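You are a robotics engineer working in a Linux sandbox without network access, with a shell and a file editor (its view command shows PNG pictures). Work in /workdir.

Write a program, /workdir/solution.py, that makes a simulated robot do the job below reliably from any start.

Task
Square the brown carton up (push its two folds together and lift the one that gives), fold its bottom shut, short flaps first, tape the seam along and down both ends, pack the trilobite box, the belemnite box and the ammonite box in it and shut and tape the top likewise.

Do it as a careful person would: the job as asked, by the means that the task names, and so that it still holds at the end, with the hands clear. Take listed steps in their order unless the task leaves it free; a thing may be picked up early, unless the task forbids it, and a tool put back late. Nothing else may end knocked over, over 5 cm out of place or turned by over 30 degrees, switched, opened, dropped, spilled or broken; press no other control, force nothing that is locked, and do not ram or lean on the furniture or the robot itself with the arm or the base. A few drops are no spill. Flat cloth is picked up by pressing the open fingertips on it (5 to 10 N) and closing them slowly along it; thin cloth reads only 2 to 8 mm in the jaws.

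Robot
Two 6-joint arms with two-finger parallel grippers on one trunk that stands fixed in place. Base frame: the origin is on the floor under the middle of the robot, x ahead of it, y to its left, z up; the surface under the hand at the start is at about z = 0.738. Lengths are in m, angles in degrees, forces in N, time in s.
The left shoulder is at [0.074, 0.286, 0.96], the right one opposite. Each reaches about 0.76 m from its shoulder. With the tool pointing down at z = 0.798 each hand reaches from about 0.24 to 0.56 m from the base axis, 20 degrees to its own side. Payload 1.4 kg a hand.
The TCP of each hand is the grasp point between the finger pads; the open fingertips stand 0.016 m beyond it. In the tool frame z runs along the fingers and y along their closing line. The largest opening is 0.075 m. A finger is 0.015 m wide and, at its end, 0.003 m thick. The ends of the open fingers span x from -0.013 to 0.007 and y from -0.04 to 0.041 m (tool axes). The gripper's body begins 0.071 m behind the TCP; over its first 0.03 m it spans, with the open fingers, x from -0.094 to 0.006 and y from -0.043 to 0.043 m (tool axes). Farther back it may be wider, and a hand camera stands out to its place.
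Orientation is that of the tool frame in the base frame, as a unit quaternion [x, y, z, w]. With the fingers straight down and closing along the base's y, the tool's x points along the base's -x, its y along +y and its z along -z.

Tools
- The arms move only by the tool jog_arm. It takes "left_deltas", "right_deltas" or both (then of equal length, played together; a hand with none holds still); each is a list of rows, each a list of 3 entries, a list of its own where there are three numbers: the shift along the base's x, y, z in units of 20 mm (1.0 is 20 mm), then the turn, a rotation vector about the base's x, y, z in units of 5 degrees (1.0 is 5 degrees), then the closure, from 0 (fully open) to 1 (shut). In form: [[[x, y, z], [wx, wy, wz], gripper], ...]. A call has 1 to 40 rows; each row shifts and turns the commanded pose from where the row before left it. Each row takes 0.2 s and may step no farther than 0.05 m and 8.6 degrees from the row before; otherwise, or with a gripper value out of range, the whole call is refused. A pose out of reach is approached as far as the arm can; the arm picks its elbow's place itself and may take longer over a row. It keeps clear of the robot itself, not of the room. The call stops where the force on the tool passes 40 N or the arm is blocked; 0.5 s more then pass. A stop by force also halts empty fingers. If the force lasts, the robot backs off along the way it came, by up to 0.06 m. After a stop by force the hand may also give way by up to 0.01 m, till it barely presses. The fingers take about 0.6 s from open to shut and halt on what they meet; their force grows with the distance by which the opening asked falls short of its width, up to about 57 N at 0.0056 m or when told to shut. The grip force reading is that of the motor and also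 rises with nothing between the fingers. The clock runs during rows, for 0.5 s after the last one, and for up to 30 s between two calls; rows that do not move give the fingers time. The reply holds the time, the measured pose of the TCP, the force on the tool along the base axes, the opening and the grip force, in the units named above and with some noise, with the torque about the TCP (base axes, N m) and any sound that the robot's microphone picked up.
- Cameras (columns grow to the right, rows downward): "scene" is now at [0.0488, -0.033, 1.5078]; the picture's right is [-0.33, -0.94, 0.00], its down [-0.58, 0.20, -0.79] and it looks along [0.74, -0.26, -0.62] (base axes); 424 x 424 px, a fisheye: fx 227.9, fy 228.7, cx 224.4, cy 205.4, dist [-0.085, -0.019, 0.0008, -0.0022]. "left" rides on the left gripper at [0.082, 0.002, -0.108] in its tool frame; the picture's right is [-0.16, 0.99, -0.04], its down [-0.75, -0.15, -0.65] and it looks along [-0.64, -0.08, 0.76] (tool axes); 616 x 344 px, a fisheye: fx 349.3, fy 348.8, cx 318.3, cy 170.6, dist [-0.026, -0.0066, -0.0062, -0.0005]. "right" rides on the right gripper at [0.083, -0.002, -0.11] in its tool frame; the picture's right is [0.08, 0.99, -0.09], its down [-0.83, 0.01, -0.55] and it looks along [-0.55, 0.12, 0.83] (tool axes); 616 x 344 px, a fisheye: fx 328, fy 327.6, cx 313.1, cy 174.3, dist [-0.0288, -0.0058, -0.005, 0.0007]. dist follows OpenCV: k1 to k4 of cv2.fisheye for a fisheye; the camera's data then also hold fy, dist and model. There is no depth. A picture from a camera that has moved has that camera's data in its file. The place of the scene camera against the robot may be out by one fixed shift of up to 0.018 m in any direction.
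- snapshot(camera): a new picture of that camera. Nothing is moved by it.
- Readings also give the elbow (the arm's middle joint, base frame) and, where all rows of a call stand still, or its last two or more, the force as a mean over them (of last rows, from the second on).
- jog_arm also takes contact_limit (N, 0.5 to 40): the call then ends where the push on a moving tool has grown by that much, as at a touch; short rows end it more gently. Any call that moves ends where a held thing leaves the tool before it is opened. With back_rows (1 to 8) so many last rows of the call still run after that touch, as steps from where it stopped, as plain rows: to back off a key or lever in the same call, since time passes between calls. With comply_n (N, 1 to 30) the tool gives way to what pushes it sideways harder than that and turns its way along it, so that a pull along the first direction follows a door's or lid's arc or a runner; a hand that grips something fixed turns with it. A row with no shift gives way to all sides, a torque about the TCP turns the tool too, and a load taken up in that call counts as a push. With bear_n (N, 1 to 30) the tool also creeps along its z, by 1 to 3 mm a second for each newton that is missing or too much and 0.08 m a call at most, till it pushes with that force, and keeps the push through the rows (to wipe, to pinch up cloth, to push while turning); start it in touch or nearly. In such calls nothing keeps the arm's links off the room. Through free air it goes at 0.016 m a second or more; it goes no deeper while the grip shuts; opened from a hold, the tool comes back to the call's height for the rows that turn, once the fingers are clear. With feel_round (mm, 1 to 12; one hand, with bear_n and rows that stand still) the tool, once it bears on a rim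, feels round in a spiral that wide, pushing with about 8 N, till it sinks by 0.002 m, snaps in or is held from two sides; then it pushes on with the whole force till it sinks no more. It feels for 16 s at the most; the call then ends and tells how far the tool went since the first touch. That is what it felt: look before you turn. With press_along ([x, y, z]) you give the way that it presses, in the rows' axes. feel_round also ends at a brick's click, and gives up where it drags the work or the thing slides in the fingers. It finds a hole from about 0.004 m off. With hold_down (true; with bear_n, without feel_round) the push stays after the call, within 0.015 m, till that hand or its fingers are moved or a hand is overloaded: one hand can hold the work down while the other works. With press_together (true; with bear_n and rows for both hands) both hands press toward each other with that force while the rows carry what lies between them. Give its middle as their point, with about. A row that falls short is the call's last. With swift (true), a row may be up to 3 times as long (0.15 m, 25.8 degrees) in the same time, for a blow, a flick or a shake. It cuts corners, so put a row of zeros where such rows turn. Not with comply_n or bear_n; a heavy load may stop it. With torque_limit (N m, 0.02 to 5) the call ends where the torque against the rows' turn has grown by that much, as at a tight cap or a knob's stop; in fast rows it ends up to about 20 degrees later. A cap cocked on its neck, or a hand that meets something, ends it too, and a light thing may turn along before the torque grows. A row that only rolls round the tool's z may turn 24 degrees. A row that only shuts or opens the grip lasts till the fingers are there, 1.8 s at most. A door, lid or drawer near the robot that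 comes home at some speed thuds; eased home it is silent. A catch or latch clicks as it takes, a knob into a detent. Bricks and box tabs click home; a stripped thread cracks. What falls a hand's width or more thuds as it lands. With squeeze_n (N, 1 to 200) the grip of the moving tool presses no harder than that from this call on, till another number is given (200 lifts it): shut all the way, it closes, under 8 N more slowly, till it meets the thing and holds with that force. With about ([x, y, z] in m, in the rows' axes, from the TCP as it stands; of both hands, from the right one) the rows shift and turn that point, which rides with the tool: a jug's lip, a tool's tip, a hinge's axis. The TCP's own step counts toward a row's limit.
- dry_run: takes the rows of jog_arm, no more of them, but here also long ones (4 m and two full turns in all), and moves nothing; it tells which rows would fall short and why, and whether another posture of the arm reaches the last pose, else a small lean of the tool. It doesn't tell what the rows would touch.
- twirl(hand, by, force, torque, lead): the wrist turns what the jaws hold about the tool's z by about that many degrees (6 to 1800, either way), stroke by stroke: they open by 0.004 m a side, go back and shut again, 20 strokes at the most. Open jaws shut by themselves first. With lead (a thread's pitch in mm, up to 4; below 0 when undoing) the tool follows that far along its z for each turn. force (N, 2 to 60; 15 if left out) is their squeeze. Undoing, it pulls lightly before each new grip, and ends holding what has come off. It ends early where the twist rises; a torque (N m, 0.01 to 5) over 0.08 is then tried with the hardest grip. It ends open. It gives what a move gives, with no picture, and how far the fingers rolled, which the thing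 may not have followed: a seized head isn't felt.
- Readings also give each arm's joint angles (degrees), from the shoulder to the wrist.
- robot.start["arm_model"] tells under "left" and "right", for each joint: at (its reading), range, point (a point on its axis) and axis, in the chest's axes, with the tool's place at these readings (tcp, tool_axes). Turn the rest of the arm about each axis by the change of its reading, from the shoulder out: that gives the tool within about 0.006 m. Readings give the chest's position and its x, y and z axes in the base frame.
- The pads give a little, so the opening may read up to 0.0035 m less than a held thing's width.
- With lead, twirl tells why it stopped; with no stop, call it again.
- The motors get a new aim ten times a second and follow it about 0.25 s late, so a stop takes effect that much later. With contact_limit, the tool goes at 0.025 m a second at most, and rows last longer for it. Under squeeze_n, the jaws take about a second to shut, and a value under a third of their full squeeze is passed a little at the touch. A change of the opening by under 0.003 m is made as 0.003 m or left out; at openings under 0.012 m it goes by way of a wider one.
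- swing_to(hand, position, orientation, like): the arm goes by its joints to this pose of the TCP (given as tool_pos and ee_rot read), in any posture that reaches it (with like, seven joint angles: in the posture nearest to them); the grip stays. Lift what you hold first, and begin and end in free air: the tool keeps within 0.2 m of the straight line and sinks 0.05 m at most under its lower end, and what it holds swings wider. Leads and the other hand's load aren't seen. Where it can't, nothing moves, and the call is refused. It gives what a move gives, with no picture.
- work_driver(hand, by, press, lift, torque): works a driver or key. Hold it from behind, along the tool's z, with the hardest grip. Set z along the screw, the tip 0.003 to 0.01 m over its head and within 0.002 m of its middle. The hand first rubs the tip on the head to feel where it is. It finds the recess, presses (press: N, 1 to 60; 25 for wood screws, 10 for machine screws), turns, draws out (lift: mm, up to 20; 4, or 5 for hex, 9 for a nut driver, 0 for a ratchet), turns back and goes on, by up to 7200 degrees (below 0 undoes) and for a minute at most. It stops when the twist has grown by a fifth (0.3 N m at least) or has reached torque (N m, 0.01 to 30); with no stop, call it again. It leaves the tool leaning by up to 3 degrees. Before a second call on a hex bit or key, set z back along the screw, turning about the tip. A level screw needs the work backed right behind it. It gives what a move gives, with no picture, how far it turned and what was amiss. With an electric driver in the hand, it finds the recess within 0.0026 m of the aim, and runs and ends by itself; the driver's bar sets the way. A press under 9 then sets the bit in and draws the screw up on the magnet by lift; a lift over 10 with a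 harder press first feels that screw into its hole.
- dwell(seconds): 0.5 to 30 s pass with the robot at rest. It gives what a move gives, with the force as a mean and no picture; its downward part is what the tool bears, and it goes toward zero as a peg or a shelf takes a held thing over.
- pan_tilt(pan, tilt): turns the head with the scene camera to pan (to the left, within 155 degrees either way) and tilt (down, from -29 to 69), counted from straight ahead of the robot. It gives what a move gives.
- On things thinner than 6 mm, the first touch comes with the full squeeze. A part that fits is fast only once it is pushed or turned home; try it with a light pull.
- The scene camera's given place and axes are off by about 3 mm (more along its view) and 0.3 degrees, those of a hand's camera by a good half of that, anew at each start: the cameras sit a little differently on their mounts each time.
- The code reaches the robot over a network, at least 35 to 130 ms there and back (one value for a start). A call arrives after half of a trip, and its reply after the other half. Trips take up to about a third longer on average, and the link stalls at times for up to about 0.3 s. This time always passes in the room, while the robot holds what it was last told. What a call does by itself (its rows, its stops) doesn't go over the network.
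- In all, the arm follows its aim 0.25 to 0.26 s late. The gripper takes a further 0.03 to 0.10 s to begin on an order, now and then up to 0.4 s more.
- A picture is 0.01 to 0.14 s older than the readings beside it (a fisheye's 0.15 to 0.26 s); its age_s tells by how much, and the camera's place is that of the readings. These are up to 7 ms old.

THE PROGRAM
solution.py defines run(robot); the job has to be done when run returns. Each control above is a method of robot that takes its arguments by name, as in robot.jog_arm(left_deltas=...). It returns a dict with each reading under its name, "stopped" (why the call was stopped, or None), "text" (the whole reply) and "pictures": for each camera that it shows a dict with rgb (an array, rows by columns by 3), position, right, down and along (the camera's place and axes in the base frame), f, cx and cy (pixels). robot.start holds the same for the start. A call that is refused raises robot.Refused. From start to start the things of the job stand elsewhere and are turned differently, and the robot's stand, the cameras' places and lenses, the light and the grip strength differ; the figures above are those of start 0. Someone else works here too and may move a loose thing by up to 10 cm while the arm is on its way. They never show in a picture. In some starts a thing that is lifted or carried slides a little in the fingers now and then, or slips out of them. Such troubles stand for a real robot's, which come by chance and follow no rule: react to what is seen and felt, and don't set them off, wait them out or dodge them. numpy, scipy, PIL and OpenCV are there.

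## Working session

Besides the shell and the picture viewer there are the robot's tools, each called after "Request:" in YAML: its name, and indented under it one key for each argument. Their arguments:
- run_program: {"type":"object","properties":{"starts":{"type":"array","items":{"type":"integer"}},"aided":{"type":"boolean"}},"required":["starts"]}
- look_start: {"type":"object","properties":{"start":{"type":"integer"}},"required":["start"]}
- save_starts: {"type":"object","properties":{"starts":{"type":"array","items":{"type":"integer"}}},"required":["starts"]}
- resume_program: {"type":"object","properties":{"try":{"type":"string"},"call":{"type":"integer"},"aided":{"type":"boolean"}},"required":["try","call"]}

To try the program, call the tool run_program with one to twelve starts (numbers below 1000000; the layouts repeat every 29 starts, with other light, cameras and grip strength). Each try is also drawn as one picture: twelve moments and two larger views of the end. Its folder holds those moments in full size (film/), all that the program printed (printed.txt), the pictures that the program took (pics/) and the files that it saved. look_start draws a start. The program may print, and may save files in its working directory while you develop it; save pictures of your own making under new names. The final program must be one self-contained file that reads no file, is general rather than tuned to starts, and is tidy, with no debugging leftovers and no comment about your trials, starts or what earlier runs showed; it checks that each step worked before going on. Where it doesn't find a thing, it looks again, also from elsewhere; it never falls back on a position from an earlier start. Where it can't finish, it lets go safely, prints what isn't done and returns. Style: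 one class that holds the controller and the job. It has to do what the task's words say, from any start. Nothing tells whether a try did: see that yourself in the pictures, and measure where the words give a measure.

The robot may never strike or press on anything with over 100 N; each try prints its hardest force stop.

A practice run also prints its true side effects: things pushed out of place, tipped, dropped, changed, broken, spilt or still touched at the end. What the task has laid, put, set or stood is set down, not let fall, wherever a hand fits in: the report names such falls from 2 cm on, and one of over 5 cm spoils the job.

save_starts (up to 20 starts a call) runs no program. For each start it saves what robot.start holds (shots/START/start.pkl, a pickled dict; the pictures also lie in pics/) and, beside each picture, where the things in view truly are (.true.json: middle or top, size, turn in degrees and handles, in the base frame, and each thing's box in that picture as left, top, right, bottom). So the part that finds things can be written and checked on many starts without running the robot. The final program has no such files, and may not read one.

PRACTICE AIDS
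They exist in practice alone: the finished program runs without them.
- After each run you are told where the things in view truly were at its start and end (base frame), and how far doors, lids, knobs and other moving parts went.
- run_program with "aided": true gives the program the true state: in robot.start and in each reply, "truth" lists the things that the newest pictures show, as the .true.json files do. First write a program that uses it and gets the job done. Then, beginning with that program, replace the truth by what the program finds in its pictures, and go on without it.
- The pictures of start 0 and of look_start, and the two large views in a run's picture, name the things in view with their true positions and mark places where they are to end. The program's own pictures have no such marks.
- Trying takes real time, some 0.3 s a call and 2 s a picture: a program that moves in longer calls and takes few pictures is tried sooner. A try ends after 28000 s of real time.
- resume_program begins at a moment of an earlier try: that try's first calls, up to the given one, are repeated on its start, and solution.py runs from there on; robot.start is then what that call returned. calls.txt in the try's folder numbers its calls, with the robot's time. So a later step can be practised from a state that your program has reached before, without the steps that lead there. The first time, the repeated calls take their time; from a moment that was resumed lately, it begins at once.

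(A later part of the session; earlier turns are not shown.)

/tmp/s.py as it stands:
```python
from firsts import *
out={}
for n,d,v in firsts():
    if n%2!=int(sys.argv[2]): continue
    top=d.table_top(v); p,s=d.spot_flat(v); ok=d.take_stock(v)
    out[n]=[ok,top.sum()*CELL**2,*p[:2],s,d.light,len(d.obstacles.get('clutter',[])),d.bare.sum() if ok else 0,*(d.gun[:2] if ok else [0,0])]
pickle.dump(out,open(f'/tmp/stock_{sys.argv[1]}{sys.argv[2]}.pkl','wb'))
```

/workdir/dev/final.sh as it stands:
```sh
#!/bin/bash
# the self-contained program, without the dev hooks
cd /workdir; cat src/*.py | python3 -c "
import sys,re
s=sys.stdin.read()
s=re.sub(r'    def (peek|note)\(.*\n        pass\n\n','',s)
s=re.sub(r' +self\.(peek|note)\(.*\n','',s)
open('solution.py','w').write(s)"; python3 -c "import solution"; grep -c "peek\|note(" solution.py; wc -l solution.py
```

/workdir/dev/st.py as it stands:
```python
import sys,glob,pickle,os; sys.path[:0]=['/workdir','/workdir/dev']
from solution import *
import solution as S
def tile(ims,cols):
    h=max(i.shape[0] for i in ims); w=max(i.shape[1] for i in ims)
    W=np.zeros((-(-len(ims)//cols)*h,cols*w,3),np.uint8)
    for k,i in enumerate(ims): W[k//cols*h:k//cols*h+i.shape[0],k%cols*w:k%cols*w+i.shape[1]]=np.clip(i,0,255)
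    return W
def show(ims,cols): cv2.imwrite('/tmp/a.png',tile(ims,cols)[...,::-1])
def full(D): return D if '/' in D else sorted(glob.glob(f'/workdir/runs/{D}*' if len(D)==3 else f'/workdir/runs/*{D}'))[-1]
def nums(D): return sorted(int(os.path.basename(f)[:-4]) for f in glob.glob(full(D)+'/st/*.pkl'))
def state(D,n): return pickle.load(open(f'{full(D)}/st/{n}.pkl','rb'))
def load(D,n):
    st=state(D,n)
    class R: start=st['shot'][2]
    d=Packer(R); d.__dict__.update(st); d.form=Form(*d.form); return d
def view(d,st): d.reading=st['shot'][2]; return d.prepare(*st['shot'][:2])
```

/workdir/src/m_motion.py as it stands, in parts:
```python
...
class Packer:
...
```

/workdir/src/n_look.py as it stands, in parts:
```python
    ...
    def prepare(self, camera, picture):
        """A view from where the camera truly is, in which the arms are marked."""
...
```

```bash
cd /workdir && cat > dev/firsts.py <<'E'
from st import *
import json
READ=state('156',3)['shot'][2]
def firsts():
    seen=set()
    for r in sorted(glob.glob('/workdir/runs/*_start*'),reverse=True):
        fs=[f for f in sorted(glob.glob(r+'/pics/00[1-9]_scene.png'))]
        if not fs: continue
        f=fs[0]
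        n=int(f.split('start')[1].split('/')[0])
        if n in seen or f<'/workdir/runs/077': continue
        p=json.load(open(f[:-3]+'json')); p['rgb']=cv2.imread(f)[...,::-1].copy()
        if p['along'][2]>-0.8: continue
        seen.add(n)
        class R: start=READ
        d=Packer(R); d.file=f; yield n,d,d.prepare('scene',p)
E
sed -i 's/\*(d.gun\[:2\] if ok else \[0,0\])\]/*(d.gun[:2] if ok else [0,0])]; cl[n]=(d.file,[(b[0],b[2]) for b in d.obstacles.get("clutter",[])])/; s/^out={}/out={};cl={}/' /tmp/s.py; echo "pickle.dump(cl,open(f'/tmp/cl_{sys.argv[1]}{sys.argv[2]}.pkl','wb'))" >> /tmp/s.py; time (dev/py /tmp/s.py new 0 & dev/py /tmp/s.py new 1; wait); cat > /tmp/t.py <<'E'
import pickle,numpy as np
np.set_printoptions(suppress=True,precision=2,linewidth=150)
L=lambda k:{n:np.array(v,float) for i in(0,1) for n,v in pickle.load(open(f'/tmp/stock_{k}{i}.pkl','rb')).items()}
O,N=L('old'),L('new')
C={n:v for i in(0,1) for n,v in pickle.load(open(f'/tmp/cl_new{i}.pkl','rb')).items()}
med={l:np.median([v for n,v in N.items() if n%29==l],0) for l in range(29)}
print(len(N),'fail',[n for n in N if not N[n][0]])
for n in [500163]+[n for n in N if np.abs((N[n]-med[n%29])[[2,3,8,9]]).max()>.02]:
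    print(n,C[n][0],N[n],med[n%29],sep='\n  ')
print([(n,n%29,int(O[n][6]),int(N[n][6])) for n in N if n in O and O[n][6]!=N[n][6]])
print({l:[int(v[6]) for m,v in N.items() if m%29==l] for l in range(29)})
E
python3 /tmp/t.py
```

```text
226 fail []
500163
  /workdir/runs/156_start500163/pics/003_scene.png
  [    1.       0.77     0.41    -0.33     0.83     0.85     1.   21880.       0.45    -0.63]
  [    1.       0.75     0.42    -0.34     0.78     0.73     1.   20279.       0.46    -0.63]
500138
  /workdir/runs/148_start500138/pics/004_scene.png
  [    1.       0.72     0.5     -0.26     0.85     0.72     1.   17861.       0.57    -0.57]
  [    1.       0.72     0.5     -0.24     0.8      0.61     1.   20107.       0.57    -0.55]
500126
  /workdir/runs/147_start500126/pics/003_scene.png
  [    1.       0.77     0.41    -0.36     0.86     0.59     1.   19631.       0.41    -0.62]
  [    1.       0.77     0.42    -0.36     0.92     0.67     1.   21634.5      0.44    -0.63]
500106
  /workdir/runs/144_start500106/pics/004_scene.png
  [    1.       0.91     0.35    -0.07     0.83     0.58     1.   26789.       0.42    -0.42]
  [    1.       0.93     0.33    -0.06     0.88     0.58     1.   30382.       0.4     -0.42]
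500073
  /workdir/runs/138_start500073/pics/004_scene.png
  [    1.       0.83     0.47    -0.22     0.98     0.85     1.   22471.       0.48    -0.58]
  [    1.       0.81     0.47    -0.24     0.98     0.71     1.   23124.       0.49    -0.61]
2919
  /workdir/runs/106_start2919/pics/004_scene.png
  [    1.       0.9      0.35    -0.25     1.       0.56     1.   24828.       0.32    -0.55]
  [    1.       0.9      0.37    -0.26     1.       0.69     1.   25946.       0.34    -0.55]
2051
  /workdir/runs/093_start2051/pics/003_scene.png
  [    1.       0.78     0.42    -0.34     0.93     0.62     1.   23650.       0.45    -0.61]
  [    1.       0.77     0.42    -0.36     0.92     0.67     1.   21634.5      0.44    -0.63]
[(500152, 18, 3, 2), (500150, 16, 2, 1), (500140, 6, 2, 1), (500092, 16, 2, 1), (500088, 12, 2, 1), (500145, 11, 2, 1), (500061, 14, 2, 1), (500045, 27, 2, 1), (500013, 24, 2, 1), (2057, 27, 2, 1), (2043, 13, 3, 1), (2041, 11, 2, 1)]
{0: [1, 1, 1, 1, 1, 1, 1, 1, 1], 1: [1, 1, 1, 1, 1, 1, 1], 2: [1, 1, 1, 1, 1, 1, 1], 3: [1, 1, 1, 1, 1, 1, 1], 4: [1, 1, 1, 1, 1, 1, 1], 5: [1, 1, 1, 1, 1, 1, 1], 6: [1, 1, 1, 1, 1, 1, 0], 7: [1, 1, 1, 1, 1, 1, 1, 1], 8: [1, 1, 1, 1, 1, 1, 1], 9: [1, 1, 1, 1, 1, 1, 1], 10: [1, 1, 1, 1, 1, 1, 1], 11: [1, 1, 1, 1, 1, 1, 1, 1], 12: [1, 1, 1, 1, 1, 1, 1, 1], 13: [1, 1, 1, 1, 1, 1, 1, 1], 14: [1, 1, 1, 1, 1, 1, 1, 1], 15: [1, 1, 1, 1, 1, 1, 1, 1], 16: [1, 1, 1, 1, 1, 1, 1, 1], 17: [1, 1, 1, 1, 1, 1, 1, 1], 18: [2, 1, 1, 1, 1, 1, 1, 1, 1], 19: [1, 1, 1, 1, 1, 1, 1, 1], 20: [1, 1, 1, 1, 1, 1, 1, 1], 21: [1, 1, 1, 1, 1, 1, 1, 1], 22: [1, 1, 1, 1, 1, 1, 1, 1, 1], 23: [1, 1, 1, 1, 1, 1, 1, 1], 24: [1, 1, 1, 1, 1, 1, 1, 1], 25: [1, 1, 1, 1, 1, 1, 1, 1], 26: [1, 1, 1, 1, 1, 1, 1, 1], 27: [1, 1, 1, 1, 1, 1, 1, 1], 28: [1, 1, 1, 1, 2, 1, 1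, 1]}
real	2m3.678s
user	3m54.268s
sys	0m8.266s
```

```bash
cd /workdir && python3 dev/wrap.py; dev/final.sh; awk 'length>130' solution.py | wc -l; grep -nE "peek|note\(|truth|open\(|pickle" solution.py; wc -l solution.py; python3 -m pyflakes solution.py 2>&1 | head; diff /tmp/final_154.py solution.py; cp solution.py /tmp/final_157.py
```

```text
0
2376 solution.py
0
1163:    def is_open(self, view):
1526:        if self.is_open(view):
1563:            if self.is_open(view):
2376 solution.py
python3.13: No module named pyflakes
882,884c882,888
<         """A map of how far the felt reaches, also under the things."""
<         felt = sample(view["felt"] * view["clear"], project(view, MAP + self.table * Z)) > 0.5
<         felt = cv2.medianBlur(felt.astype(np.uint8), 13)
---
>         """A map of how far the felt reaches, also under the things. Lesser stretches count only if they have its hue."""
>         pixels = project(view, MAP + self.table * Z)
>         felt = cv2.medianBlur((sample(view["felt"] * view["clear"], pixels) > 0.5).astype(np.uint8), 5)
>         (count, stretches), tint = cv2.connectedComponents(felt, connectivity=4), sample(view["tint"], pixels)
>         for stretch in sorted((stretches == i for i in range(1, count)), key=np.sum)[:-1]:
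>             felt[stretch] = np.linalg.norm(np.diff(np.median(tint[stretch], 0))) < 0.07
>         felt = cv2.medianBlur(felt, 13)
```

Request:
run_program:
  starts: [500164,500165,500166,500167,500168,500169,500170,500171,500190,500192,500163]

```text
start 500164: the program ran to its end; ended at 1029 s after 538 calls; force stops 0; side effects: none; picture: runs/157_start500164/film.png
truly, at the start (base frame, m): brown carton middle [0.326, 0.002, 0.735], turned -89.0 degrees; trilobite box middle [0.413, 0.177, 0.759], turned 69.0 degrees; brown carton inside top [0.287, 0.001, 0.806], turned -89.0 degrees; belemnite box middle [0.506, 0.15, 0.759], turned 80.0 degrees; ammonite box middle [0.336, 0.209, 0.759], turned -120.0 degrees; brown carton back wall middle [0.33, -0.138, 0.743], turned to 178.0 degrees (shut 90.0, open 0.0); brown carton back bottom flap middle [0.249, -0.14, 0.743], turned to 0.0 degrees (shut 90.0, open 0.0); brown carton back top flap middle [0.411, -0.136, 0.743], turned to 0.0 degrees (shut 90.0, open 0.0); brown carton left wall middle [0.325, 0.032, 0.741], turned to 2.0 degrees (shut 90.0, open 0.0); loan board middle [0.421, 0.18, 0.738], turned -106.0 degrees; brown carton front bottom flap middle [0.245, 0.0, 0.735], turned to 0.0 degrees (shut 90.0, open 0.0); brown carton front top flap middle [0.408, 0.004, 0.735], turned to 0.0 degrees (shut 90.0, open 0.0); brown carton left bottom flap middle [0.248, 0.03, 0.741], turned to 0.0 degrees (shut 90.0, open 0.0); brown carton left top flap middle [0.403, 0.034, 0.741], turned to 0.0 degrees (shut 90.0, open 0.0); carton leaflet middle [0.691, -0.106, 0.865], turned -87.0 degrees; red tape gun middle [0.401, -0.421, 0.762], turned -10.0 degrees
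truly, at the end (base frame, m): brown carton middle [0.525, -0.181, 0.78], turned -81.0 degrees; ammonite box middle [0.478, -0.193, 0.754], turned 9.0 degrees; red tape gun middle [0.407, -0.422, 0.762], turned -8.0 degrees; brown carton right top flap middle [0.463, -0.26, 0.822], turned to 90.0 degrees (shut 90.0, open 0.0); brown carton right wall middle [0.47, -0.295, 0.78], turned to 87.8 degrees (shut 90.0, open 0.0); brown carton back top flap middle [0.419, -0.202, 0.826], turned to 90.3 degrees (shut 90.0, open 0.0); brown carton back wall middle [0.384, -0.208, 0.78], turned to 92.2 degrees (shut 90.0, open 0.0); brown carton right bottom flap middle [0.463, -0.26, 0.738], turned to 89.7 degrees (shut 90.0, open 0.0); brown carton front top flap middle [0.49, -0.186, 0.826], turned to 90.3 degrees (shut 90.0, open 0.0); brown carton back bottom flap middle [0.419, -0.202, 0.735], turned to 90.0 degrees (shut 90.0, open 0.0); brown carton left top flap middle [0.446, -0.129, 0.822], turned to 90.0 degrees (shut 90.0, open 0.0); loan board middle [0.421, 0.18, 0.738], turned -106.0 degrees; polishing cloth middle [0.554, -0.671, 0.76], its own corners [[0.536, -0.658, 0.734], [0.585, -0.761, 0.741], [0.57, -0.609, 0.785], [0.563, -0.551, 0.734]], 19% lying open
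truly, parts that move: brown carton back wall turns from 90 (shut) to 0 (open) degrees: 178 at the start, 45 to 178 on the way, 92.2 at the end; brown carton back bottom flap turns from 90 (shut) to 0 (open) degrees: 0 at the start, -4.4 to 90.4 on the way, 90 at the end; brown carton back top flap turns from 90 (shut) to 0 (open) degrees: 0 at the start, -7.9 to 90.4 on the way, 90.3 at the end; brown carton left wall turns from 90 (shut) to 0 (open) degrees: 2 at the start, 2 to 135 on the way, 87.8 at the end; brown carton front bottom flap turns from 90 (shut) to 0 (open) degrees: 0 at the start, 0 to 90.4 on the way, 90 at the end; brown carton front top flap turns from 90 (shut) to 0 (open) degrees: 0 at the start, -2.8 to 90.4 on the way, 90.3 at the end; brown carton left bottom flap turns from 90 (shut) to 0 (open) degrees: 0 at the start, 0 to 112.1 on the way, 89.7 at the end; brown carton left top flap turns from 90 (shut) to 0 (open) degrees: 0 at the start, 0 to 114.5 on the way, 90 at the end

start 500165: the program ran to its end; ended at 1063 s after 548 calls; force stops 0; side effects: none; picture: runs/157_start500165/film.png
truly, at the start (base frame, m): brown carton middle [0.363, -0.082, 0.747], turned -69.0 degrees; trilobite box middle [0.529, 0.13, 0.772], turned -80.0 degrees; brown carton inside top [0.326, -0.096, 0.819], turned -69.0 degrees; belemnite box middle [0.454, 0.141, 0.772], turned 92.0 degrees; ammonite box middle [0.37, 0.155, 0.772], turned 78.0 degrees; brown carton left bottom flap middle [0.28, -0.081, 0.754], turned to 0.0 degrees (shut 90.0, open 0.0); brown carton front bottom flap middle [0.287, -0.11, 0.747], turned to 0.0 degrees (shut 90.0, open 0.0); brown carton left wall middle [0.352, -0.054, 0.754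], turned to 2.0 degrees (shut 90.0, open 0.0); loan board middle [0.446, 0.152, 0.752], turned 81.0 degrees; brown carton back bottom flap middle [0.337, -0.241, 0.756], turned to 0.0 degrees (shut 90.0, open 0.0); brown carton back wall middle [0.413, -0.213, 0.756], turned to 178.0 degrees (shut 90.0, open 0.0); brown carton left top flap middle [0.425, -0.026, 0.754], turned to 0.0 degrees (shut 90.0, open 0.0); brown carton front top flap middle [0.439, -0.053, 0.747], turned to 0.0 degrees (shut 90.0, open 0.0); brown carton back top flap middle [0.489, -0.184, 0.756], turned to 0.0 degrees (shut 90.0, open 0.0); red tape gun middle [0.378, -0.459, 0.775], turned 23.0 degrees; carton leaflet middle [0.694, -0.262, 0.878], turned -94.0 degrees
truly, at the end (base frame, m): brown carton middle [0.529, -0.185, 0.793], turned -84.0 degrees; ammonite box middle [0.481, -0.194, 0.767], turned -173.0 degrees; red tape gun middle [0.381, -0.457, 0.775], turned 24.0 degrees; brown carton right top flap middle [0.463, -0.261, 0.835], turned to 90.0 degrees (shut 90.0, open 0.0); brown carton right wall middle [0.468, -0.296, 0.793], turned to 87.9 degrees (shut 90.0, open 0.0); brown carton back top flap middle [0.422, -0.201, 0.838], turned to 90.3 degrees (shut 90.0, open 0.0); brown carton back wall middle [0.387, -0.204, 0.793], turned to 92.1 degrees (shut 90.0, open 0.0); brown carton front top flap middle [0.494, -0.189, 0.838], turned to 90.3 degrees (shut 90.0, open 0.0); brown carton left top flap middle [0.453, -0.129, 0.835], turned to 90.0 degrees (shut 90.0, open 0.0); loan board middle [0.447, 0.152, 0.752], turned 81.0 degrees; polishing cloth middle [0.487, -0.745, 0.773], its own corners [[0.472, -0.729, 0.747], [0.505, -0.838, 0.754], [0.512, -0.686,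 0.798], [0.513, -0.628, 0.746]], 19% lying open; brown carton left wall middle [0.448, -0.093, 0.793], turned to 87.9 degrees (shut 90.0, open 0.0)
truly, parts that move: brown carton left bottom flap turns from 90 (shut) to 0 (open) degrees: 0 at the start, 0 to 108.5 on the way, 89.7 at the end; brown carton front bottom flap turns from 90 (shut) to 0 (open) degrees: 0 at the start, 0 to 90.4 on the way, 90 at the end; brown carton left wall turns from 90 (shut) to 0 (open) degrees: 2 at the start, 2 to 135 on the way, 87.9 at the end; brown carton back bottom flap turns from 90 (shut) to 0 (open) degrees: 0 at the start, -3.5 to 90.4 on the way, 90 at the end; brown carton back wall turns from 90 (shut) to 0 (open) degrees: 178 at the start, 45 to 178 on the way, 92.1 at the end; brown carton left top flap turns from 90 (shut) to 0 (open) degrees: 0 at the start, 0 to 113.3 on the way, 90 at the end; brown carton front top flap turns from 90 (shut) to 0 (open) degrees: 0 at the start, -3.3 to 90.4 on the way, 90.3 at the end; brown carton back top flap turns from 90 (shut) to 0 (open) degrees: 0 at the start, -6.4 to 90.4 on the way, 90.3 at the end

start 500166: the program ran to its end; ended at 1238 s after 676 calls; force stops 0; side effects: none; picture: runs/157_start500166/film.png
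truly, at the start (base frame, m): brown carton middle [0.498, -0.193, 0.733], turned -107.0 degrees; trilobite box middle [0.527, 0.188, 0.756], turned -55.0 degrees; brown carton inside top [0.461, -0.181, 0.805], turned -107.0 degrees; belemnite box middle [0.475, 0.028, 0.756], turned 168.0 degrees; ammonite box middle [0.489, 0.098, 0.756], turned 160.0 degrees; brown carton left bottom flap middle [0.433, -0.141, 0.739], turned to 0.0 degrees (shut 90.0, open 0.0); brown carton front bottom flap middle [0.421, -0.169, 0.733], turned to 0.0 degrees (shut 90.0, open 0.0); brown carton back bottom flap middle [0.38, -0.303, 0.742], turned to 0.0 degrees (shut 90.0, open 0.0); brown carton right bottom flap middle [0.375, -0.333, 0.736], turned to -0.0 degrees (shut 90.0, open 0.0); brown carton left wall middle [0.507, -0.164, 0.739], turned to 2.0 degrees (shut 90.0, open 0.0); brown carton back wall middle [0.458, -0.327, 0.742], turned to 178.0 degrees (shut 90.0, open 0.0); brown carton left top flap middle [0.581, -0.186, 0.739], turned to 0.0 degrees (shut 90.0, open 0.0); brown carton front top flap middle [0.576, -0.216, 0.733], turned to 0.0 degrees (shut 90.0, open 0.0); brown carton back top flap middle [0.536, -0.35, 0.742], turned to 0.0 degrees (shut 90.0, open 0.0); loan board middle [0.501, 0.108, 0.737], turned -18.0 degrees
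truly, at the end (base frame, m): brown carton middle [0.557, -0.195, 0.779], turned -82.0 degrees; ammonite box middle [0.506, -0.203, 0.752], turned 9.0 degrees; brown carton right top flap middle [0.495, -0.272, 0.821], turned to 90.0 degrees (shut 90.0, open 0.0); brown carton back top flap middle [0.45, -0.213, 0.824], turned to 90.3 degrees (shut 90.0, open 0.0); brown carton right wall middle [0.501, -0.307, 0.779], turned to 89.1 degrees (shut 90.0, open 0.0); brown carton back wall middle [0.415, -0.218, 0.779], turned to 90.9 degrees (shut 90.0, open 0.0); red tape gun middle [0.496, -0.595, 0.76], turned -2.0 degrees; brown carton front top flap middle [0.522, -0.2, 0.824], turned to 90.3 degrees (shut 90.0, open 0.0); brown carton back bottom flap middle [0.45, -0.213, 0.733], turned to 90.0 degrees (shut 90.0, open 0.0); brown carton left top flap middle [0.477, -0.141, 0.821], turned to 90.0 degrees (shut 90.0, open 0.0); brown carton front bottom flap middle [0.522, -0.2, 0.733], turned to 90.0 degrees (shut 90.0, open 0.0)
truly, parts that move: brown carton left bottom flap turns from 90 (shut) to 0 (open) degrees: 0 at the start, 0 to 112.9 on the way, 89.7 at the end; brown carton front bottom flap turns from 90 (shut) to 0 (open) degrees: 0 at the start, 0 to 90.4 on the way, 90 at the end; brown carton back bottom flap turns from 90 (shut) to 0 (open) degrees: 0 at the start, -5.2 to 90.4 on the way, 90 at the end; brown carton right bottom flap turns from 90 (shut) to 0 (open) degrees: -0 at the start, -0 to 118.3 on the way, 89.7 at the end; brown carton left wall turns from 90 (shut) to 0 (open) degrees: 2 at the start, 2 to 135 on the way, 89.1 at the end; brown carton back wall turns from 90 (shut) to 0 (open) degrees: 178 at the start, 45 to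 178 on the way, 90.9 at the end; brown carton left top flap turns from 90 (shut) to 0 (open) degrees: 0 at the start, 0 to 114.4 on the way, 90 at the end; brown carton front top flap turns from 90 (shut) to 0 (open) degrees: 0 at the start, -2.6 to 90.4 on the way, 90.3 at the end

start 500167: the program ran to its end; ended at 1145 s after 591 calls; force stops 0; side effects: none; picture: runs/157_start500167/film.png
truly, at the start (base frame, m): brown carton middle [0.479, -0.183, 0.732], turned -72.0 degrees; trilobite box middle [0.557, 0.085, 0.755], turned -36.0 degrees; brown carton inside top [0.442, -0.195, 0.804], turned -72.0 degrees; belemnite box middle [0.585, 0.156, 0.755], turned 132.0 degrees; ammonite box middle [0.5, 0.021, 0.755], turned -113.0 degrees; brown carton left bottom flap middle [0.396, -0.178, 0.739], turned to 0.0 degrees (shut 90.0, open 0.0); brown carton front bottom flap middle [0.402, -0.208, 0.732], turned to 0.0 degrees (shut 90.0, open 0.0); brown carton left wall middle [0.47, -0.154, 0.739], turned to 2.0 degrees (shut 90.0, open 0.0); brown carton back bottom flap middle [0.445, -0.341, 0.741], turned to 0.0 degrees (shut 90.0, open 0.0); brown carton left top flap middle [0.544, -0.131, 0.739], turned to 0.0 degrees (shut 90.0, open 0.0); brown carton front top flap middle [0.557, -0.158, 0.732], turned to 0.0 degrees (shut 90.0, open 0.0); brown carton back wall middle [0.522, -0.316, 0.741], turned to 178.0 degrees (shut 90.0, open 0.0); brown carton back top flap middle [0.6, -0.291, 0.741], turned to 0.0 degrees (shut 90.0, open 0.0); loan board middle [0.55, 0.093, 0.736], turned -25.0 degrees
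truly, at the end (base frame, m): brown carton middle [0.577, -0.21, 0.778], turned -87.0 degrees; trilobite box middle [0.515, -0.153, 0.755], turned 1.0 degrees; ammonite box middle [0.523, -0.217, 0.751], turned 2.0 degrees; brown carton right top flap middle [0.507, -0.282, 0.82], turned to 90.0 degrees (shut 90.0, open 0.0); brown carton back top flap middle [0.47, -0.22, 0.823], turned to 90.3 degrees (shut 90.0, open 0.0); brown carton right wall middle [0.51, -0.318, 0.778], turned to 87.5 degrees (shut 90.0, open 0.0); brown carton back wall middle [0.434, -0.222, 0.778], turned to 92.5 degrees (shut 90.0, open 0.0); brown carton right bottom flap middle [0.507, -0.282, 0.736], turned to 89.7 degrees (shut 90.0, open 0.0); brown carton front top flap middle [0.542, -0.211, 0.823], turned to 90.3 degrees (shut 90.0, open 0.0); brown carton back bottom flap middle [0.47, -0.22, 0.732], turned to 90.0 degrees (shut 90.0, open 0.0); red tape gun middle [0.563, -0.562, 0.759], turned 15.0 degrees; brown carton left top flap middle [0.504, -0.15, 0.82], turned to 90.0 degrees (shut 90.0, open 0.0)
truly, parts that move: brown carton left bottom flap turns from 90 (shut) to 0 (open) degrees: 0 at the start, 0 to 109.3 on the way, 89.7 at the end; brown carton front bottom flap turns from 90 (shut) to 0 (open) degrees: 0 at the start, -1.6 to 90.4 on the way, 90 at the end; brown carton left wall turns from 90 (shut) to 0 (open) degrees: 2 at the start, 2 to 135 on the way, 87.4 at the end; brown carton back bottom flap turns from 90 (shut) to 0 (open) degrees: 0 at the start, -7.4 to 90.4 on the way, 90 at the end; brown carton left top flap turns from 90 (shut) to 0 (open) degrees: 0 at the start, 0 to 113 on the way, 90 at the end; brown carton front top flap turns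 from 90 (shut) to 0 (open) degrees: 0 at the start, -4.2 to 90.4 on the way, 90.3 at the end; brown carton back wall turns from 90 (shut) to 0 (open) degrees: 178 at the start, 45 to 178 on the way, 92.5 at the end; brown carton back top flap turns from 90 (shut) to 0 (open) degrees: 0 at the start, -13.2 to 90.4 on the way, 90.3 at the end

start 500168: the program ran to its end; ended at 1049 s after 558 calls; force stops 0; side effects: none; picture: runs/157_start500168/film.png
truly, at the start (base frame, m): brown carton middle [0.332, -0.206, 0.745], turned -66.0 degrees; trilobite box middle [0.439, 0.026, 0.77], turned -91.0 degrees; brown carton inside top [0.296, -0.222, 0.817], turned -66.0 degrees; belemnite box middle [0.358, 0.02, 0.77], turned 78.0 degrees; ammonite box middle [0.263, 0.024, 0.77], turned -103.0 degrees; loan board middle [0.35, 0.023, 0.75], turned -97.0 degrees; brown carton back wall middle [0.39, -0.333, 0.754], turned to 178.0 degrees (shut 90.0, open 0.0); brown carton back bottom flap middle [0.316, -0.367, 0.754], turned to 0.0 degrees (shut 90.0, open 0.0); brown carton front bottom flap middle [0.258, -0.24, 0.745], turned to 0.0 degrees (shut 90.0, open 0.0); brown carton left wall middle [0.319, -0.179, 0.751], turned to 2.0 degrees (shut 90.0, open 0.0); brown carton left bottom flap middle [0.249, -0.211, 0.751], turned to 0.0 degrees (shut 90.0, open 0.0); brown carton back top flap middle [0.464, -0.3, 0.754], turned to 0.0 degrees (shut 90.0, open 0.0); brown carton front top flap middle [0.406, -0.172, 0.745], turned to 0.0 degrees (shut 90.0, open 0.0); brown carton left top flap middle [0.39, -0.146, 0.751], turned to 0.0 degrees (shut 90.0, open 0.0); carton leaflet middle [0.653, -0.329, 0.876], turned -87.0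 degrees; red tape gun middle [0.294, -0.609, 0.772], turned 6.0 degrees
truly, at the end (base frame, m): brown carton middle [0.492, -0.201, 0.791], turned -83.0 degrees; trilobite box middle [0.426, -0.15, 0.768], turned 8.0 degrees; belemnite box middle [0.446, -0.275, 0.768], turned -172.0 degrees; ammonite box middle [0.438, -0.213, 0.765], turned 8.0 degrees; red tape gun middle [0.294, -0.606, 0.772], turned 7.0 degrees; brown carton right top flap middle [0.428, -0.279, 0.832], turned to 90.0 degrees (shut 90.0, open 0.0); brown carton right wall middle [0.434, -0.314, 0.791], turned to 87.5 degrees (shut 90.0, open 0.0); brown carton back top flap middle [0.386, -0.221, 0.836], turned to 90.3 degrees (shut 90.0, open 0.0); brown carton back wall middle [0.351, -0.225, 0.791], turned to 92.5 degrees (shut 90.0, open 0.0); brown carton front top flap middle [0.457, -0.206, 0.836], turned to 90.2 degrees (shut 90.0, open 0.0); brown carton back bottom flap middle [0.386, -0.221, 0.745], turned to 90.0 degrees (shut 90.0, open 0.0); brown carton left top flap middle [0.415, -0.148, 0.832], turned to 90.0 degrees (shut 90.0, open 0.0); brown carton left wall middle [0.409, -0.112, 0.791], turned to 87.5 degrees (shut 90.0, open 0.0); carton leaflet middle [0.653, -0.329, 0.876], turned -87.0 degrees
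truly, parts that move: brown carton back wall turns from 90 (shut) to 0 (open) degrees: 178 at the start, 45 to 178 on the way, 92.5 at the end; brown carton back bottom flap turns from 90 (shut) to 0 (open) degrees: 0 at the start, -6.4 to 90.4 on the way, 90 at the end; brown carton front bottom flap turns from 90 (shut) to 0 (open) degrees: 0 at the start, 0 to 90.4 on the way, 90 at the end; brown carton left wall turns from 90 (shut) to 0 (open) degrees: 2 at the start, 2 to 135 on the way, 87.5 at the end; brown carton left bottom flap turns from 90 (shut) to 0 (open) degrees: 0 at the start, 0 to 110.6 on the way, 89.7 at the end; brown carton back top flap turns from 90 (shut) to 0 (open) degrees: 0 at the start, -9.6 to 90.4 on the way, 90.3 at the end; brown carton front top flap turns from 90 (shut) to 0 (open) degrees: 0 at the start, -3.5 to 90.4 on the way, 90.2 at the end; brown carton left top flap turns from 90 (shut) to 0 (open) degrees: 0 at the start, 0 to 108.5 on the way, 90 at the end

start 500169: the program ran to its end; ended at 1160 s after 599 calls; force stops 1, the hardest at 51 N; side effects: none; picture: runs/157_start500169/film.png
truly, at the start (base frame, m): brown carton middle [0.322, -0.213, 0.744], turned -88.0 degrees; trilobite box middle [0.426, -0.037, 0.769], turned 37.0 degrees; brown carton inside top [0.283, -0.214, 0.815], turned -88.0 degrees; belemnite box middle [0.347, -0.005, 0.769], turned 65.0 degrees; ammonite box middle [0.281, 0.032, 0.769], turned -108.0 degrees; brown carton left wall middle [0.321, -0.182, 0.75], turned to 2.0 degrees (shut 90.0, open 0.0); brown carton front bottom flap middle [0.241, -0.215, 0.744], turned to 0.0 degrees (shut 90.0, open 0.0); brown carton left bottom flap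 middle [0.244, -0.185, 0.75], turned to 0.0 degrees (shut 90.0, open 0.0); brown carton back wall middle [0.327, -0.352, 0.752], turned to 178.0 degrees (shut 90.0, open 0.0); brown carton back bottom flap middle [0.246, -0.355, 0.752], turned to 0.0 degrees (shut 90.0, open 0.0); brown carton left top flap middle [0.399, -0.18, 0.75], turned to 0.0 degrees (shut 90.0, open 0.0); brown carton front top flap middle [0.404, -0.21, 0.744], turned to 0.0 degrees (shut 90.0, open 0.0); brown carton back top flap middle [0.408, -0.35, 0.752], turned to 0.0 degrees (shut 90.0, open 0.0); loan board middle [0.347, -0.005, 0.748], turned -112.0 degrees; carton leaflet middle [0.638, -0.354, 0.875], turned -109.0 degrees; red tape gun middle [0.284, -0.607, 0.771], turned -14.0 degrees
truly, at the end (base frame, m): brown carton middle [0.491, -0.264, 0.789], turned -89.0 degrees; trilobite box middle [0.428, -0.208, 0.768], turned -174.0 degrees; brown carton inside top [0.419, -0.266, 0.75], turned -89.0 degrees; belemnite box middle [0.439, -0.335, 0.768], turned -179.0 degrees; ammonite box middle [0.433, -0.272, 0.764], turned 3.0 degrees; brown carton right top flap middle [0.418, -0.335, 0.831], turned to 90.0 degrees (shut 90.0, open 0.0); brown carton back top flap middle [0.383, -0.272, 0.835], turned to 90.3 degrees (shut 90.0, open 0.0); brown carton right wall middle [0.42, -0.371, 0.789], turned to 87.3 degrees (shut 90.0, open 0.0); brown carton back wall middle [0.347, -0.273, 0.789], turned to 92.7 degrees (shut 90.0, open 0.0); red tape gun middle [0.293, -0.615, 0.771], turned -13.0 degrees; brown carton front top flap middle [0.455, -0.265, 0.835], turned to 90.3 degrees (shut 90.0, open 0.0); brown carton back bottom flap middle [0.383, -0.272, 0.744], turned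 to 90.0 degrees (shut 90.0, open 0.0); brown carton left top flap middle [0.419, -0.202, 0.831], turned to 90.0 degrees (shut 90.0, open 0.0); brown carton front bottom flap middle [0.455, -0.265, 0.744], turned to 90.0 degrees (shut 90.0, open 0.0); brown carton left wall middle [0.417, -0.167, 0.789], turned to 87.3 degrees (shut 90.0, open 0.0); brown carton left bottom flap middle [0.419, -0.202, 0.747], turned to 89.7 degrees (shut 90.0, open 0.0)
truly, parts that move: brown carton left wall turns from 90 (shut) to 0 (open) degrees: 2 at the start, 2 to 135 on the way, 87.3 at the end; brown carton front bottom flap turns from 90 (shut) to 0 (open) degrees: 0 at the start, 0 to 90.4 on the way, 90 at the end; brown carton left bottom flap turns from 90 (shut) to 0 (open) degrees: 0 at the start, 0 to 110.5 on the way, 89.7 at the end; brown carton back wall turns from 90 (shut) to 0 (open) degrees: 178 at the start, 45 to 178 on the way, 92.7 at the end; brown carton back bottom flap turns from 90 (shut) to 0 (open) degrees: 0 at the start, -11.5 to 90.4 on the way, 90 at the end; brown carton left top flap turns from 90 (shut) to 0 (open) degrees: 0 at the start, 0 to 114.2 on the way, 90 at the end; brown carton front top flap turns from 90 (shut) to 0 (open) degrees: 0 at the start, -2.4 to 90.4 on the way, 90.3 at the end; brown carton back top flap turns from 90 (shut) to 0 (open) degrees: 0 at the start, -10.5 to 90.4 on the way, 90.3 at the end

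start 500170: the program ran to its end; ended at 981 s after 529 calls; force stops 0; side effects: none; picture: runs/157_start500170/film.png
truly, at the start (base frame, m): brown carton middle [0.446, -0.199, 0.737], turned -116.0 degrees; trilobite box middle [0.294, 0.064, 0.763], turned -103.0 degrees; brown carton inside top [0.41, -0.182, 0.809], turned -116.0 degrees; belemnite box middle [0.387, 0.063, 0.763], turned 100.0 degrees; ammonite box middle [0.455, 0.067, 0.763], turned 98.0 degrees; brown carton back bottom flap middle [0.311, -0.29, 0.746], turned to 0.0 degrees (shut 90.0, open 0.0); brown carton right bottom flap middle [0.301, -0.318, 0.739], turned to -0.0 degrees (shut 90.0, open 0.0); brown carton front bottom flap middle [0.372, -0.164, 0.737], turned to 0.0 degrees (shut 90.0, open 0.0); brown carton back wall middle [0.384, -0.325, 0.746], turned to 178.0 degrees (shut 90.0, open 0.0); brown carton left bottom flap middle [0.389, -0.138, 0.743], turned to 0.0 degrees (shut 90.0, open 0.0); brown carton left wall middle [0.459, -0.172, 0.743], turned to 2.0 degrees (shut 90.0, open 0.0); brown carton back top flap middle [0.457, -0.361, 0.746], turned to 0.0 degrees (shut 90.0, open 0.0); brown carton front top flap middle [0.519, -0.235, 0.737], turned to 0.0 degrees (shut 90.0, open 0.0); brown carton left top flap middle [0.528, -0.206, 0.743], turned to 0.0 degrees (shut 90.0, open 0.0); loan board middle [0.376, 0.062, 0.741], turned 94.0 degrees
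truly, at the end (base frame, m): brown carton middle [0.532, -0.187, 0.782], turned -83.0 degrees; ammonite box middle [0.481, -0.198, 0.758], turned 9.0 degrees; brown carton right top flap middle [0.467, -0.264, 0.824], turned to 90.0 degrees (shut 90.0, open 0.0); brown carton right wall middle [0.473, -0.3, 0.782], turned to 87.5 degrees (shut 90.0, open 0.0); brown carton back top flap middle [0.425, -0.206, 0.828], turned to 90.3 degrees (shut 90.0, open 0.0); red tape gun middle [0.405, -0.624, 0.764], turned -17.0 degrees; brown carton back wall middle [0.39, -0.21, 0.782], turned to 92.5 degrees (shut 90.0, open 0.0); brown carton front top flap middle [0.496, -0.191, 0.828], turned to 90.3 degrees (shut 90.0, open 0.0); brown carton back bottom flap middle [0.425, -0.206, 0.737], turned to 90.0 degrees (shut 90.0, open 0.0)
truly, parts that move: brown carton back bottom flap turns from 90 (shut) to 0 (open) degrees: 0 at the start, -4.4 to 90.4 on the way, 90 at the end; brown carton right bottom flap turns from 90 (shut) to 0 (open) degrees: -0 at the start, -0 to 115.4 on the way, 89.7 at the end; brown carton front bottom flap turns from 90 (shut) to 0 (open) degrees: 0 at the start, -0.1 to 90.4 on the way, 90 at the end; brown carton back wall turns from 90 (shut) to 0 (open) degrees: 178 at the start, 45 to 178 on the way, 92.5 at the end; brown carton left bottom flap turns from 90 (shut) to 0 (open) degrees: 0 at the start, 0 to 111 on the way, 89.7 at the end; brown carton left wall turns from 90 (shut) to 0 (open) degrees: 2 at the start, 2 to 135 on the way, 87.5 at the end; brown carton back top flap turns from 90 (shut) to 0 (open) degrees: 0 at the start, -7.2 to 90.4 on the way, 90.3 at the end; brown carton front top flap turns from 90 (shut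) to 0 (open) degrees: 0 at the start, -3.8 to 90.4 on the way, 90.3 at the end

start 500171: the program ran to its end; ended at 1082 s after 579 calls; force stops 0; side effects: none; picture: runs/157_start500171/film.png
truly, at the start (base frame, m): brown carton middle [0.375, -0.118, 0.742], turned -67.0 degrees; trilobite box middle [0.467, 0.108, 0.769], turned 96.0 degrees; brown carton inside top [0.339, -0.133, 0.814], turned -67.0 degrees; belemnite box middle [0.4, 0.119, 0.769], turned 92.0 degrees; ammonite box middle [0.32, 0.118, 0.769], turned 94.0 degrees; brown carton left bottom flap middle [0.292, -0.12, 0.749], turned to 0.0 degrees (shut 90.0, open 0.0); brown carton left wall middle [0.364, -0.09, 0.749], turned to 2.0 degrees (shut 90.0, open 0.0); brown carton front bottom flap middle [0.3, -0.149, 0.742], turned to 0.0 degrees (shut 90.0, open 0.0); loan board middle [0.398, 0.111, 0.747], turned -87.0 degrees; brown carton left top flap middle [0.435, -0.06, 0.749], turned to 0.0 degrees (shut 90.0, open 0.0); brown carton front top flap middle [0.451, -0.087, 0.742], turned to 0.0 degrees (shut 90.0, open 0.0); brown carton back bottom flap middle [0.354, -0.278, 0.751], turned to 0.0 degrees (shut 90.0, open 0.0); brown carton back wall middle [0.429, -0.247, 0.751], turned to 178.0 degrees (shut 90.0, open 0.0); brown carton back top flap middle [0.504, -0.216, 0.751], turned to 0.0 degrees (shut 90.0, open 0.0); red tape gun middle [0.401, -0.507, 0.77], turned 23.0 degrees
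truly, at the end (base frame, m): brown carton middle [0.53, -0.198, 0.788], turned -85.0 degrees; belemnite box middle [0.487, -0.272, 0.767], turned 5.0 degrees; ammonite box middle [0.48, -0.207, 0.763], turned -175.0 degrees; red tape gun middle [0.402, -0.51, 0.77], turned 24.0 degrees; brown carton right top flap middle [0.463, -0.273, 0.83], turned to 90.0 degrees (shut 90.0, open 0.0); brown carton right wall middle [0.467, -0.309, 0.788], turned to 87.2 degrees (shut 90.0, open 0.0); brown carton back top flap middle [0.423, -0.214, 0.833], turned to 90.3 degrees (shut 90.0, open 0.0); brown carton back wall middle [0.387, -0.217, 0.788], turned to 92.8 degrees (shut 90.0, open 0.0); brown carton front top flap middle [0.494, -0.201, 0.833], turned to 90.3 degrees (shut 90.0, open 0.0); brown carton back bottom flap middle [0.423, -0.214, 0.742], turned to 90.0 degrees (shut 90.0, open 0.0); brown carton left top flap middle [0.454, -0.141, 0.83], turned to 90.0 degrees (shut 90.0, open 0.0); loan board middle [0.397, 0.111, 0.747], turned -87.0 degrees; brown carton left wall middle [0.449, -0.106, 0.788], turned to 87.2 degrees (shut 90.0, open 0.0)
truly, parts that move: brown carton left bottom flap turns from 90 (shut) to 0 (open) degrees: 0 at the start, 0 to 107.7 on the way, 89.7 at the end; brown carton left wall turns from 90 (shut) to 0 (open) degrees: 2 at the start, 2 to 135 on the way, 87.2 at the end; brown carton front bottom flap turns from 90 (shut) to 0 (open) degrees: 0 at the start, -0.9 to 90.4 on the way, 90 at the end; brown carton left top flap turns from 90 (shut) to 0 (open) degrees: 0 at the start, 0 to 107.9 on the way, 90 at the end; brown carton front top flap turns from 90 (shut) to 0 (open) degrees: 0 at the start, -1.3 to 90.4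 on the way, 90.3 at the end; brown carton back bottom flap turns from 90 (shut) to 0 (open) degrees: 0 at the start, -5.7 to 90.4 on the way, 90 at the end; brown carton back wall turns from 90 (shut) to 0 (open) degrees: 178 at the start, 45 to 178 on the way, 92.8 at the end; brown carton back top flap turns from 90 (shut) to 0 (open) degrees: 0 at the start, -7.7 to 90.4 on the way, 90.3 at the end

start 500190: the program ran to its end; ended at 984 s after 530 calls; force stops 0; side effects: none; picture: runs/157_start500190/film.png
truly, at the start (base frame, m): brown carton middle [0.38, -0.174, 0.732], turned -71.0 degrees; trilobite box middle [0.425, 0.197, 0.755], turned -160.0 degrees; brown carton inside top [0.343, -0.187, 0.804], turned -71.0 degrees; belemnite box middle [0.382, 0.258, 0.755], turned -151.0 degrees; ammonite box middle [0.44, 0.122, 0.755], turned 38.0 degrees; brown carton left bottom flap middle [0.297, -0.172, 0.738], turned to 0.0 degrees (shut 90.0, open 0.0); brown carton left wall middle [0.37, -0.146, 0.738], turned to 2.0 degrees (shut 90.0, open 0.0); loan board middle [0.419, 0.191, 0.736], turned 23.0 degrees; brown carton front bottom flap middle [0.303, -0.201, 0.732], turned to 0.0 degrees (shut 90.0, open 0.0); brown carton left top flap middle [0.443, -0.12, 0.738], turned to 0.0 degrees (shut 90.0, open 0.0); brown carton front top flap middle [0.457, -0.147, 0.732], turned to 0.0 degrees (shut 90.0, open 0.0); brown carton back bottom flap middle [0.35, -0.333, 0.741], turned to 0.0 degrees (shut 90.0, open 0.0); brown carton back wall middle [0.427, -0.306, 0.741], turned to 178.0 degrees (shut 90.0, open 0.0); brown carton back top flap middle [0.503, -0.279, 0.741], turned to 0.0 degrees (shut 90.0,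 open 0.0); red tape gun middle [0.416, -0.493, 0.759], turned -10.0 degrees
truly, at the end (base frame, m): brown carton middle [0.53, -0.187, 0.778], turned -85.0 degrees; ammonite box middle [0.472, -0.194, 0.751], turned 6.0 degrees; red tape gun middle [0.417, -0.49, 0.759], turned -9.0 degrees; brown carton right top flap middle [0.463, -0.262, 0.819], turned to 90.0 degrees (shut 90.0, open 0.0); brown carton right wall middle [0.468, -0.298, 0.778], turned to 87.6 degrees (shut 90.0, open 0.0); brown carton back top flap middle [0.423, -0.203, 0.823], turned to 90.3 degrees (shut 90.0, open 0.0); brown carton back wall middle [0.387, -0.206, 0.778], turned to 92.4 degrees (shut 90.0, open 0.0); brown carton right bottom flap middle [0.463, -0.262, 0.736], turned to 89.7 degrees (shut 90.0, open 0.0); brown carton front top flap middle [0.494, -0.19, 0.823], turned to 90.3 degrees (shut 90.0, open 0.0); loan board middle [0.419, 0.191, 0.736], turned 23.0 degrees; brown carton left top flap middle [0.454, -0.13, 0.819], turned to 90.0 degrees (shut 90.0, open 0.0)
truly, parts that move: brown carton left bottom flap turns from 90 (shut) to 0 (open) degrees: 0 at the start, 0 to 112.1 on the way, 89.7 at the end; brown carton left wall turns from 90 (shut) to 0 (open) degrees: 2 at the start, 2 to 135 on the way, 87.6 at the end; brown carton front bottom flap turns from 90 (shut) to 0 (open) degrees: 0 at the start, -0.3 to 90.4 on the way, 90 at the end; brown carton left top flap turns from 90 (shut) to 0 (open) degrees: 0 at the start, 0 to 111.6 on the way, 90 at the end; brown carton front top flap turns from 90 (shut) to 0 (open) degrees: 0 at the start, -3 to 90.4 on the way, 90.3 at the end; brown carton back bottom flap turns from 90 (shut) to 0 (open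) degrees: 0 at the start, -6.9 to 90.4 on the way, 90 at the end; brown carton back wall turns from 90 (shut) to 0 (open) degrees: 178 at the start, 45 to 178 on the way, 92.4 at the end; brown carton back top flap turns from 90 (shut) to 0 (open) degrees: 0 at the start, -0.1 to 90.4 on the way, 90.3 at the end

start 500192: the program ran to its end; ended at 1133 s after 589 calls; force stops 0; side effects: none; picture: runs/157_start500192/film.png
truly, at the start (base frame, m): brown carton middle [0.427, -0.273, 0.74], turned -99.0 degrees; trilobite box middle [0.584, 0.052, 0.765], turned -33.0 degrees; brown carton inside top [0.387, -0.267, 0.811], turned -99.0 degrees; belemnite box middle [0.483, -0.1, 0.765], turned -117.0 degrees; ammonite box middle [0.539, -0.035, 0.765], turned 148.0 degrees; brown carton left bottom flap middle [0.355, -0.231, 0.746], turned to 0.0 degrees (shut 90.0, open 0.0); brown carton front bottom flap middle [0.346, -0.26, 0.74], turned to 0.0 degrees (shut 90.0, open 0.0); brown carton back bottom flap middle [0.325, -0.399, 0.748], turned to 0.0 degrees (shut 90.0, open 0.0); brown carton left wall middle [0.431, -0.243, 0.746], turned to 2.0 degrees (shut 90.0, open 0.0); brown carton back wall middle [0.405, -0.411, 0.748], turned to 178.0 degrees (shut 90.0, open 0.0); brown carton left top flap middle [0.508, -0.255, 0.746], turned to 0.0 degrees (shut 90.0, open 0.0); brown carton front top flap middle [0.507, -0.285, 0.74], turned to 0.0 degrees (shut 90.0, open 0.0); brown carton back top flap middle [0.486, -0.423, 0.748], turned to 0.0 degrees (shut 90.0, open 0.0); loan board middle [0.533, -0.029, 0.744], turned 153.0 degrees
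truly, at the end (base frame, m): brown carton middle [0.497, -0.264, 0.785], turned -79.0 degrees; ammonite box middle [0.444, -0.279, 0.76], turned 11.0 degrees; brown carton back top flap middle [0.392, -0.29, 0.831], turned to 90.3 degrees (shut 90.0, open 0.0); brown carton right top flap middle [0.439, -0.346, 0.827], turned to 90.0 degrees (shut 90.0, open 0.0); brown carton back wall middle [0.357, -0.297, 0.785], turned to 92.0 degrees (shut 90.0, open 0.0); brown carton right wall middle [0.447, -0.381, 0.785], turned to 88.0 degrees (shut 90.0, open 0.0); brown carton front top flap middle [0.462, -0.271, 0.831], turned to 90.3 degrees (shut 90.0, open 0.0); brown carton left top flap middle [0.415, -0.216, 0.827], turned to 90.0 degrees (shut 90.0, open 0.0); brown carton back bottom flap middle [0.392, -0.29, 0.74], turned to 90.0 degrees (shut 90.0, open 0.0); red tape gun middle [0.449, -0.632, 0.767], turned -2.0 degrees; brown carton left wall middle [0.407, -0.181, 0.785], turned to 88.0 degrees (shut 90.0, open 0.0); brown carton front bottom flap middle [0.462, -0.271, 0.74], turned to 90.0 degrees (shut 90.0, open 0.0)
truly, parts that move: brown carton left bottom flap turns from 90 (shut) to 0 (open) degrees: 0 at the start, 0 to 108.3 on the way, 89.7 at the end; brown carton front bottom flap turns from 90 (shut) to 0 (open) degrees: 0 at the start, -1.5 to 90.4 on the way, 90 at the end; brown carton back bottom flap turns from 90 (shut) to 0 (open) degrees: 0 at the start, -11.7 to 90.4 on the way, 90 at the end; brown carton left wall turns from 90 (shut) to 0 (open) degrees: 2 at the start, 2 to 135 on the way, 88 at the end; brown carton back wall turns from 90 (shut) to 0 (open) degrees: 178 at the start, 45 to 178 on the way, 92 at the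 end; brown carton left top flap turns from 90 (shut) to 0 (open) degrees: 0 at the start, 0 to 107.2 on the way, 90 at the end; brown carton front top flap turns from 90 (shut) to 0 (open) degrees: 0 at the start, -1.2 to 90.4 on the way, 90.3 at the end; brown carton back top flap turns from 90 (shut) to 0 (open) degrees: 0 at the start, -8.9 to 90.4 on the way, 90.3 at the end

start 500163: the program ran to its end; ended at 1127 s after 601 calls; force stops 0; side effects: none; picture: runs/157_start500163/film.png
truly, at the start (base frame, m): brown carton middle [0.427, -0.273, 0.74], turned -99.0 degrees; trilobite box middle [0.584, 0.052, 0.765], turned -33.0 degrees; brown carton inside top [0.387, -0.267, 0.811], turned -99.0 degrees; belemnite box middle [0.483, -0.1, 0.765], turned -117.0 degrees; ammonite box middle [0.539, -0.035, 0.765], turned 148.0 degrees; brown carton left bottom flap middle [0.355, -0.231, 0.746], turned to 0.0 degrees (shut 90.0, open 0.0); brown carton front bottom flap middle [0.346, -0.26, 0.74], turned to 0.0 degrees (shut 90.0, open 0.0); brown carton back bottom flap middle [0.325, -0.399, 0.748], turned to 0.0 degrees (shut 90.0, open 0.0); brown carton left wall middle [0.431, -0.243, 0.746], turned to 2.0 degrees (shut 90.0, open 0.0); brown carton back wall middle [0.405, -0.411, 0.748], turned to 178.0 degrees (shut 90.0, open 0.0); brown carton left top flap middle [0.508, -0.255, 0.746], turned to 0.0 degrees (shut 90.0, open 0.0); brown carton front top flap middle [0.507, -0.285, 0.74], turned to 0.0 degrees (shut 90.0, open 0.0); brown carton back top flap middle [0.486, -0.423, 0.748], turned to 0.0 degrees (shut 90.0, open 0.0); loan board middle [0.533, -0.029, 0.744], turned 153.0 degrees
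truly, at the end (base frame, m): brown carton middle [0.503, -0.272, 0.785], turned -84.0 degrees; ammonite box middle [0.452, -0.284, 0.76], turned 7.0 degrees; brown carton right top flap middle [0.438, -0.346, 0.827], turned to 90.0 degrees (shut 90.0, open 0.0); brown carton back top flap middle [0.396, -0.285, 0.831], turned to 90.3 degrees (shut 90.0, open 0.0); brown carton back wall middle [0.36, -0.289, 0.785], turned to 91.3 degrees (shut 90.0, open 0.0); brown carton right wall middle [0.442, -0.382, 0.785], turned to 88.7 degrees (shut 90.0, open 0.0); brown carton front top flap middle [0.468, -0.275, 0.831], turned to 90.3 degrees (shut 90.0, open 0.0); brown carton right bottom flap middle [0.438, -0.346, 0.743], turned to 89.7 degrees (shut 90.0, open 0.0); brown carton left top flap middle [0.426, -0.214, 0.827], turned to 90.0 degrees (shut 90.0, open 0.0); brown carton back bottom flap middle [0.396, -0.285, 0.74], turned to 90.0 degrees (shut 90.0, open 0.0); red tape gun middle [0.445, -0.642, 0.767], turned -5.0 degrees; brown carton front bottom flap middle [0.468, -0.275, 0.74], turned to 90.0 degrees (shut 90.0, open 0.0); brown carton left wall middle [0.422, -0.179, 0.785], turned to 88.7 degrees (shut 90.0, open 0.0)
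truly, parts that move: brown carton left bottom flap turns from 90 (shut) to 0 (open) degrees: 0 at the start, 0 to 109 on the way, 89.7 at the end; brown carton front bottom flap turns from 90 (shut) to 0 (open) degrees: 0 at the start, 0 to 90.4 on the way, 90 at the end; brown carton back bottom flap turns from 90 (shut) to 0 (open) degrees: 0 at the start, -11.1 to 90.4 on the way, 90 at the end; brown carton left wall turns from 90 (shut) to 0 (open) degrees: 2 at the start, 2 to 135 on the way, 88.7 at the end; brown carton back wall turns from 90 (shut) to 0 (open) degrees: 178 at the start, 45 to 178 on the way, 91.3 at the end; brown carton left top flap turns from 90 (shut) to 0 (open) degrees: 0 at the start, 0 to 108.1 on the way, 90 at the end; brown carton front top flap turns from 90 (shut) to 0 (open) degrees: 0 at the start, -1.5 to 90.4 on the way, 90.3 at the end; brown carton back top flap turns from 90 (shut) to 0 (open) degrees: 0 at the start, -6.6 to 90.4 on the way, 90.3 at the end
```

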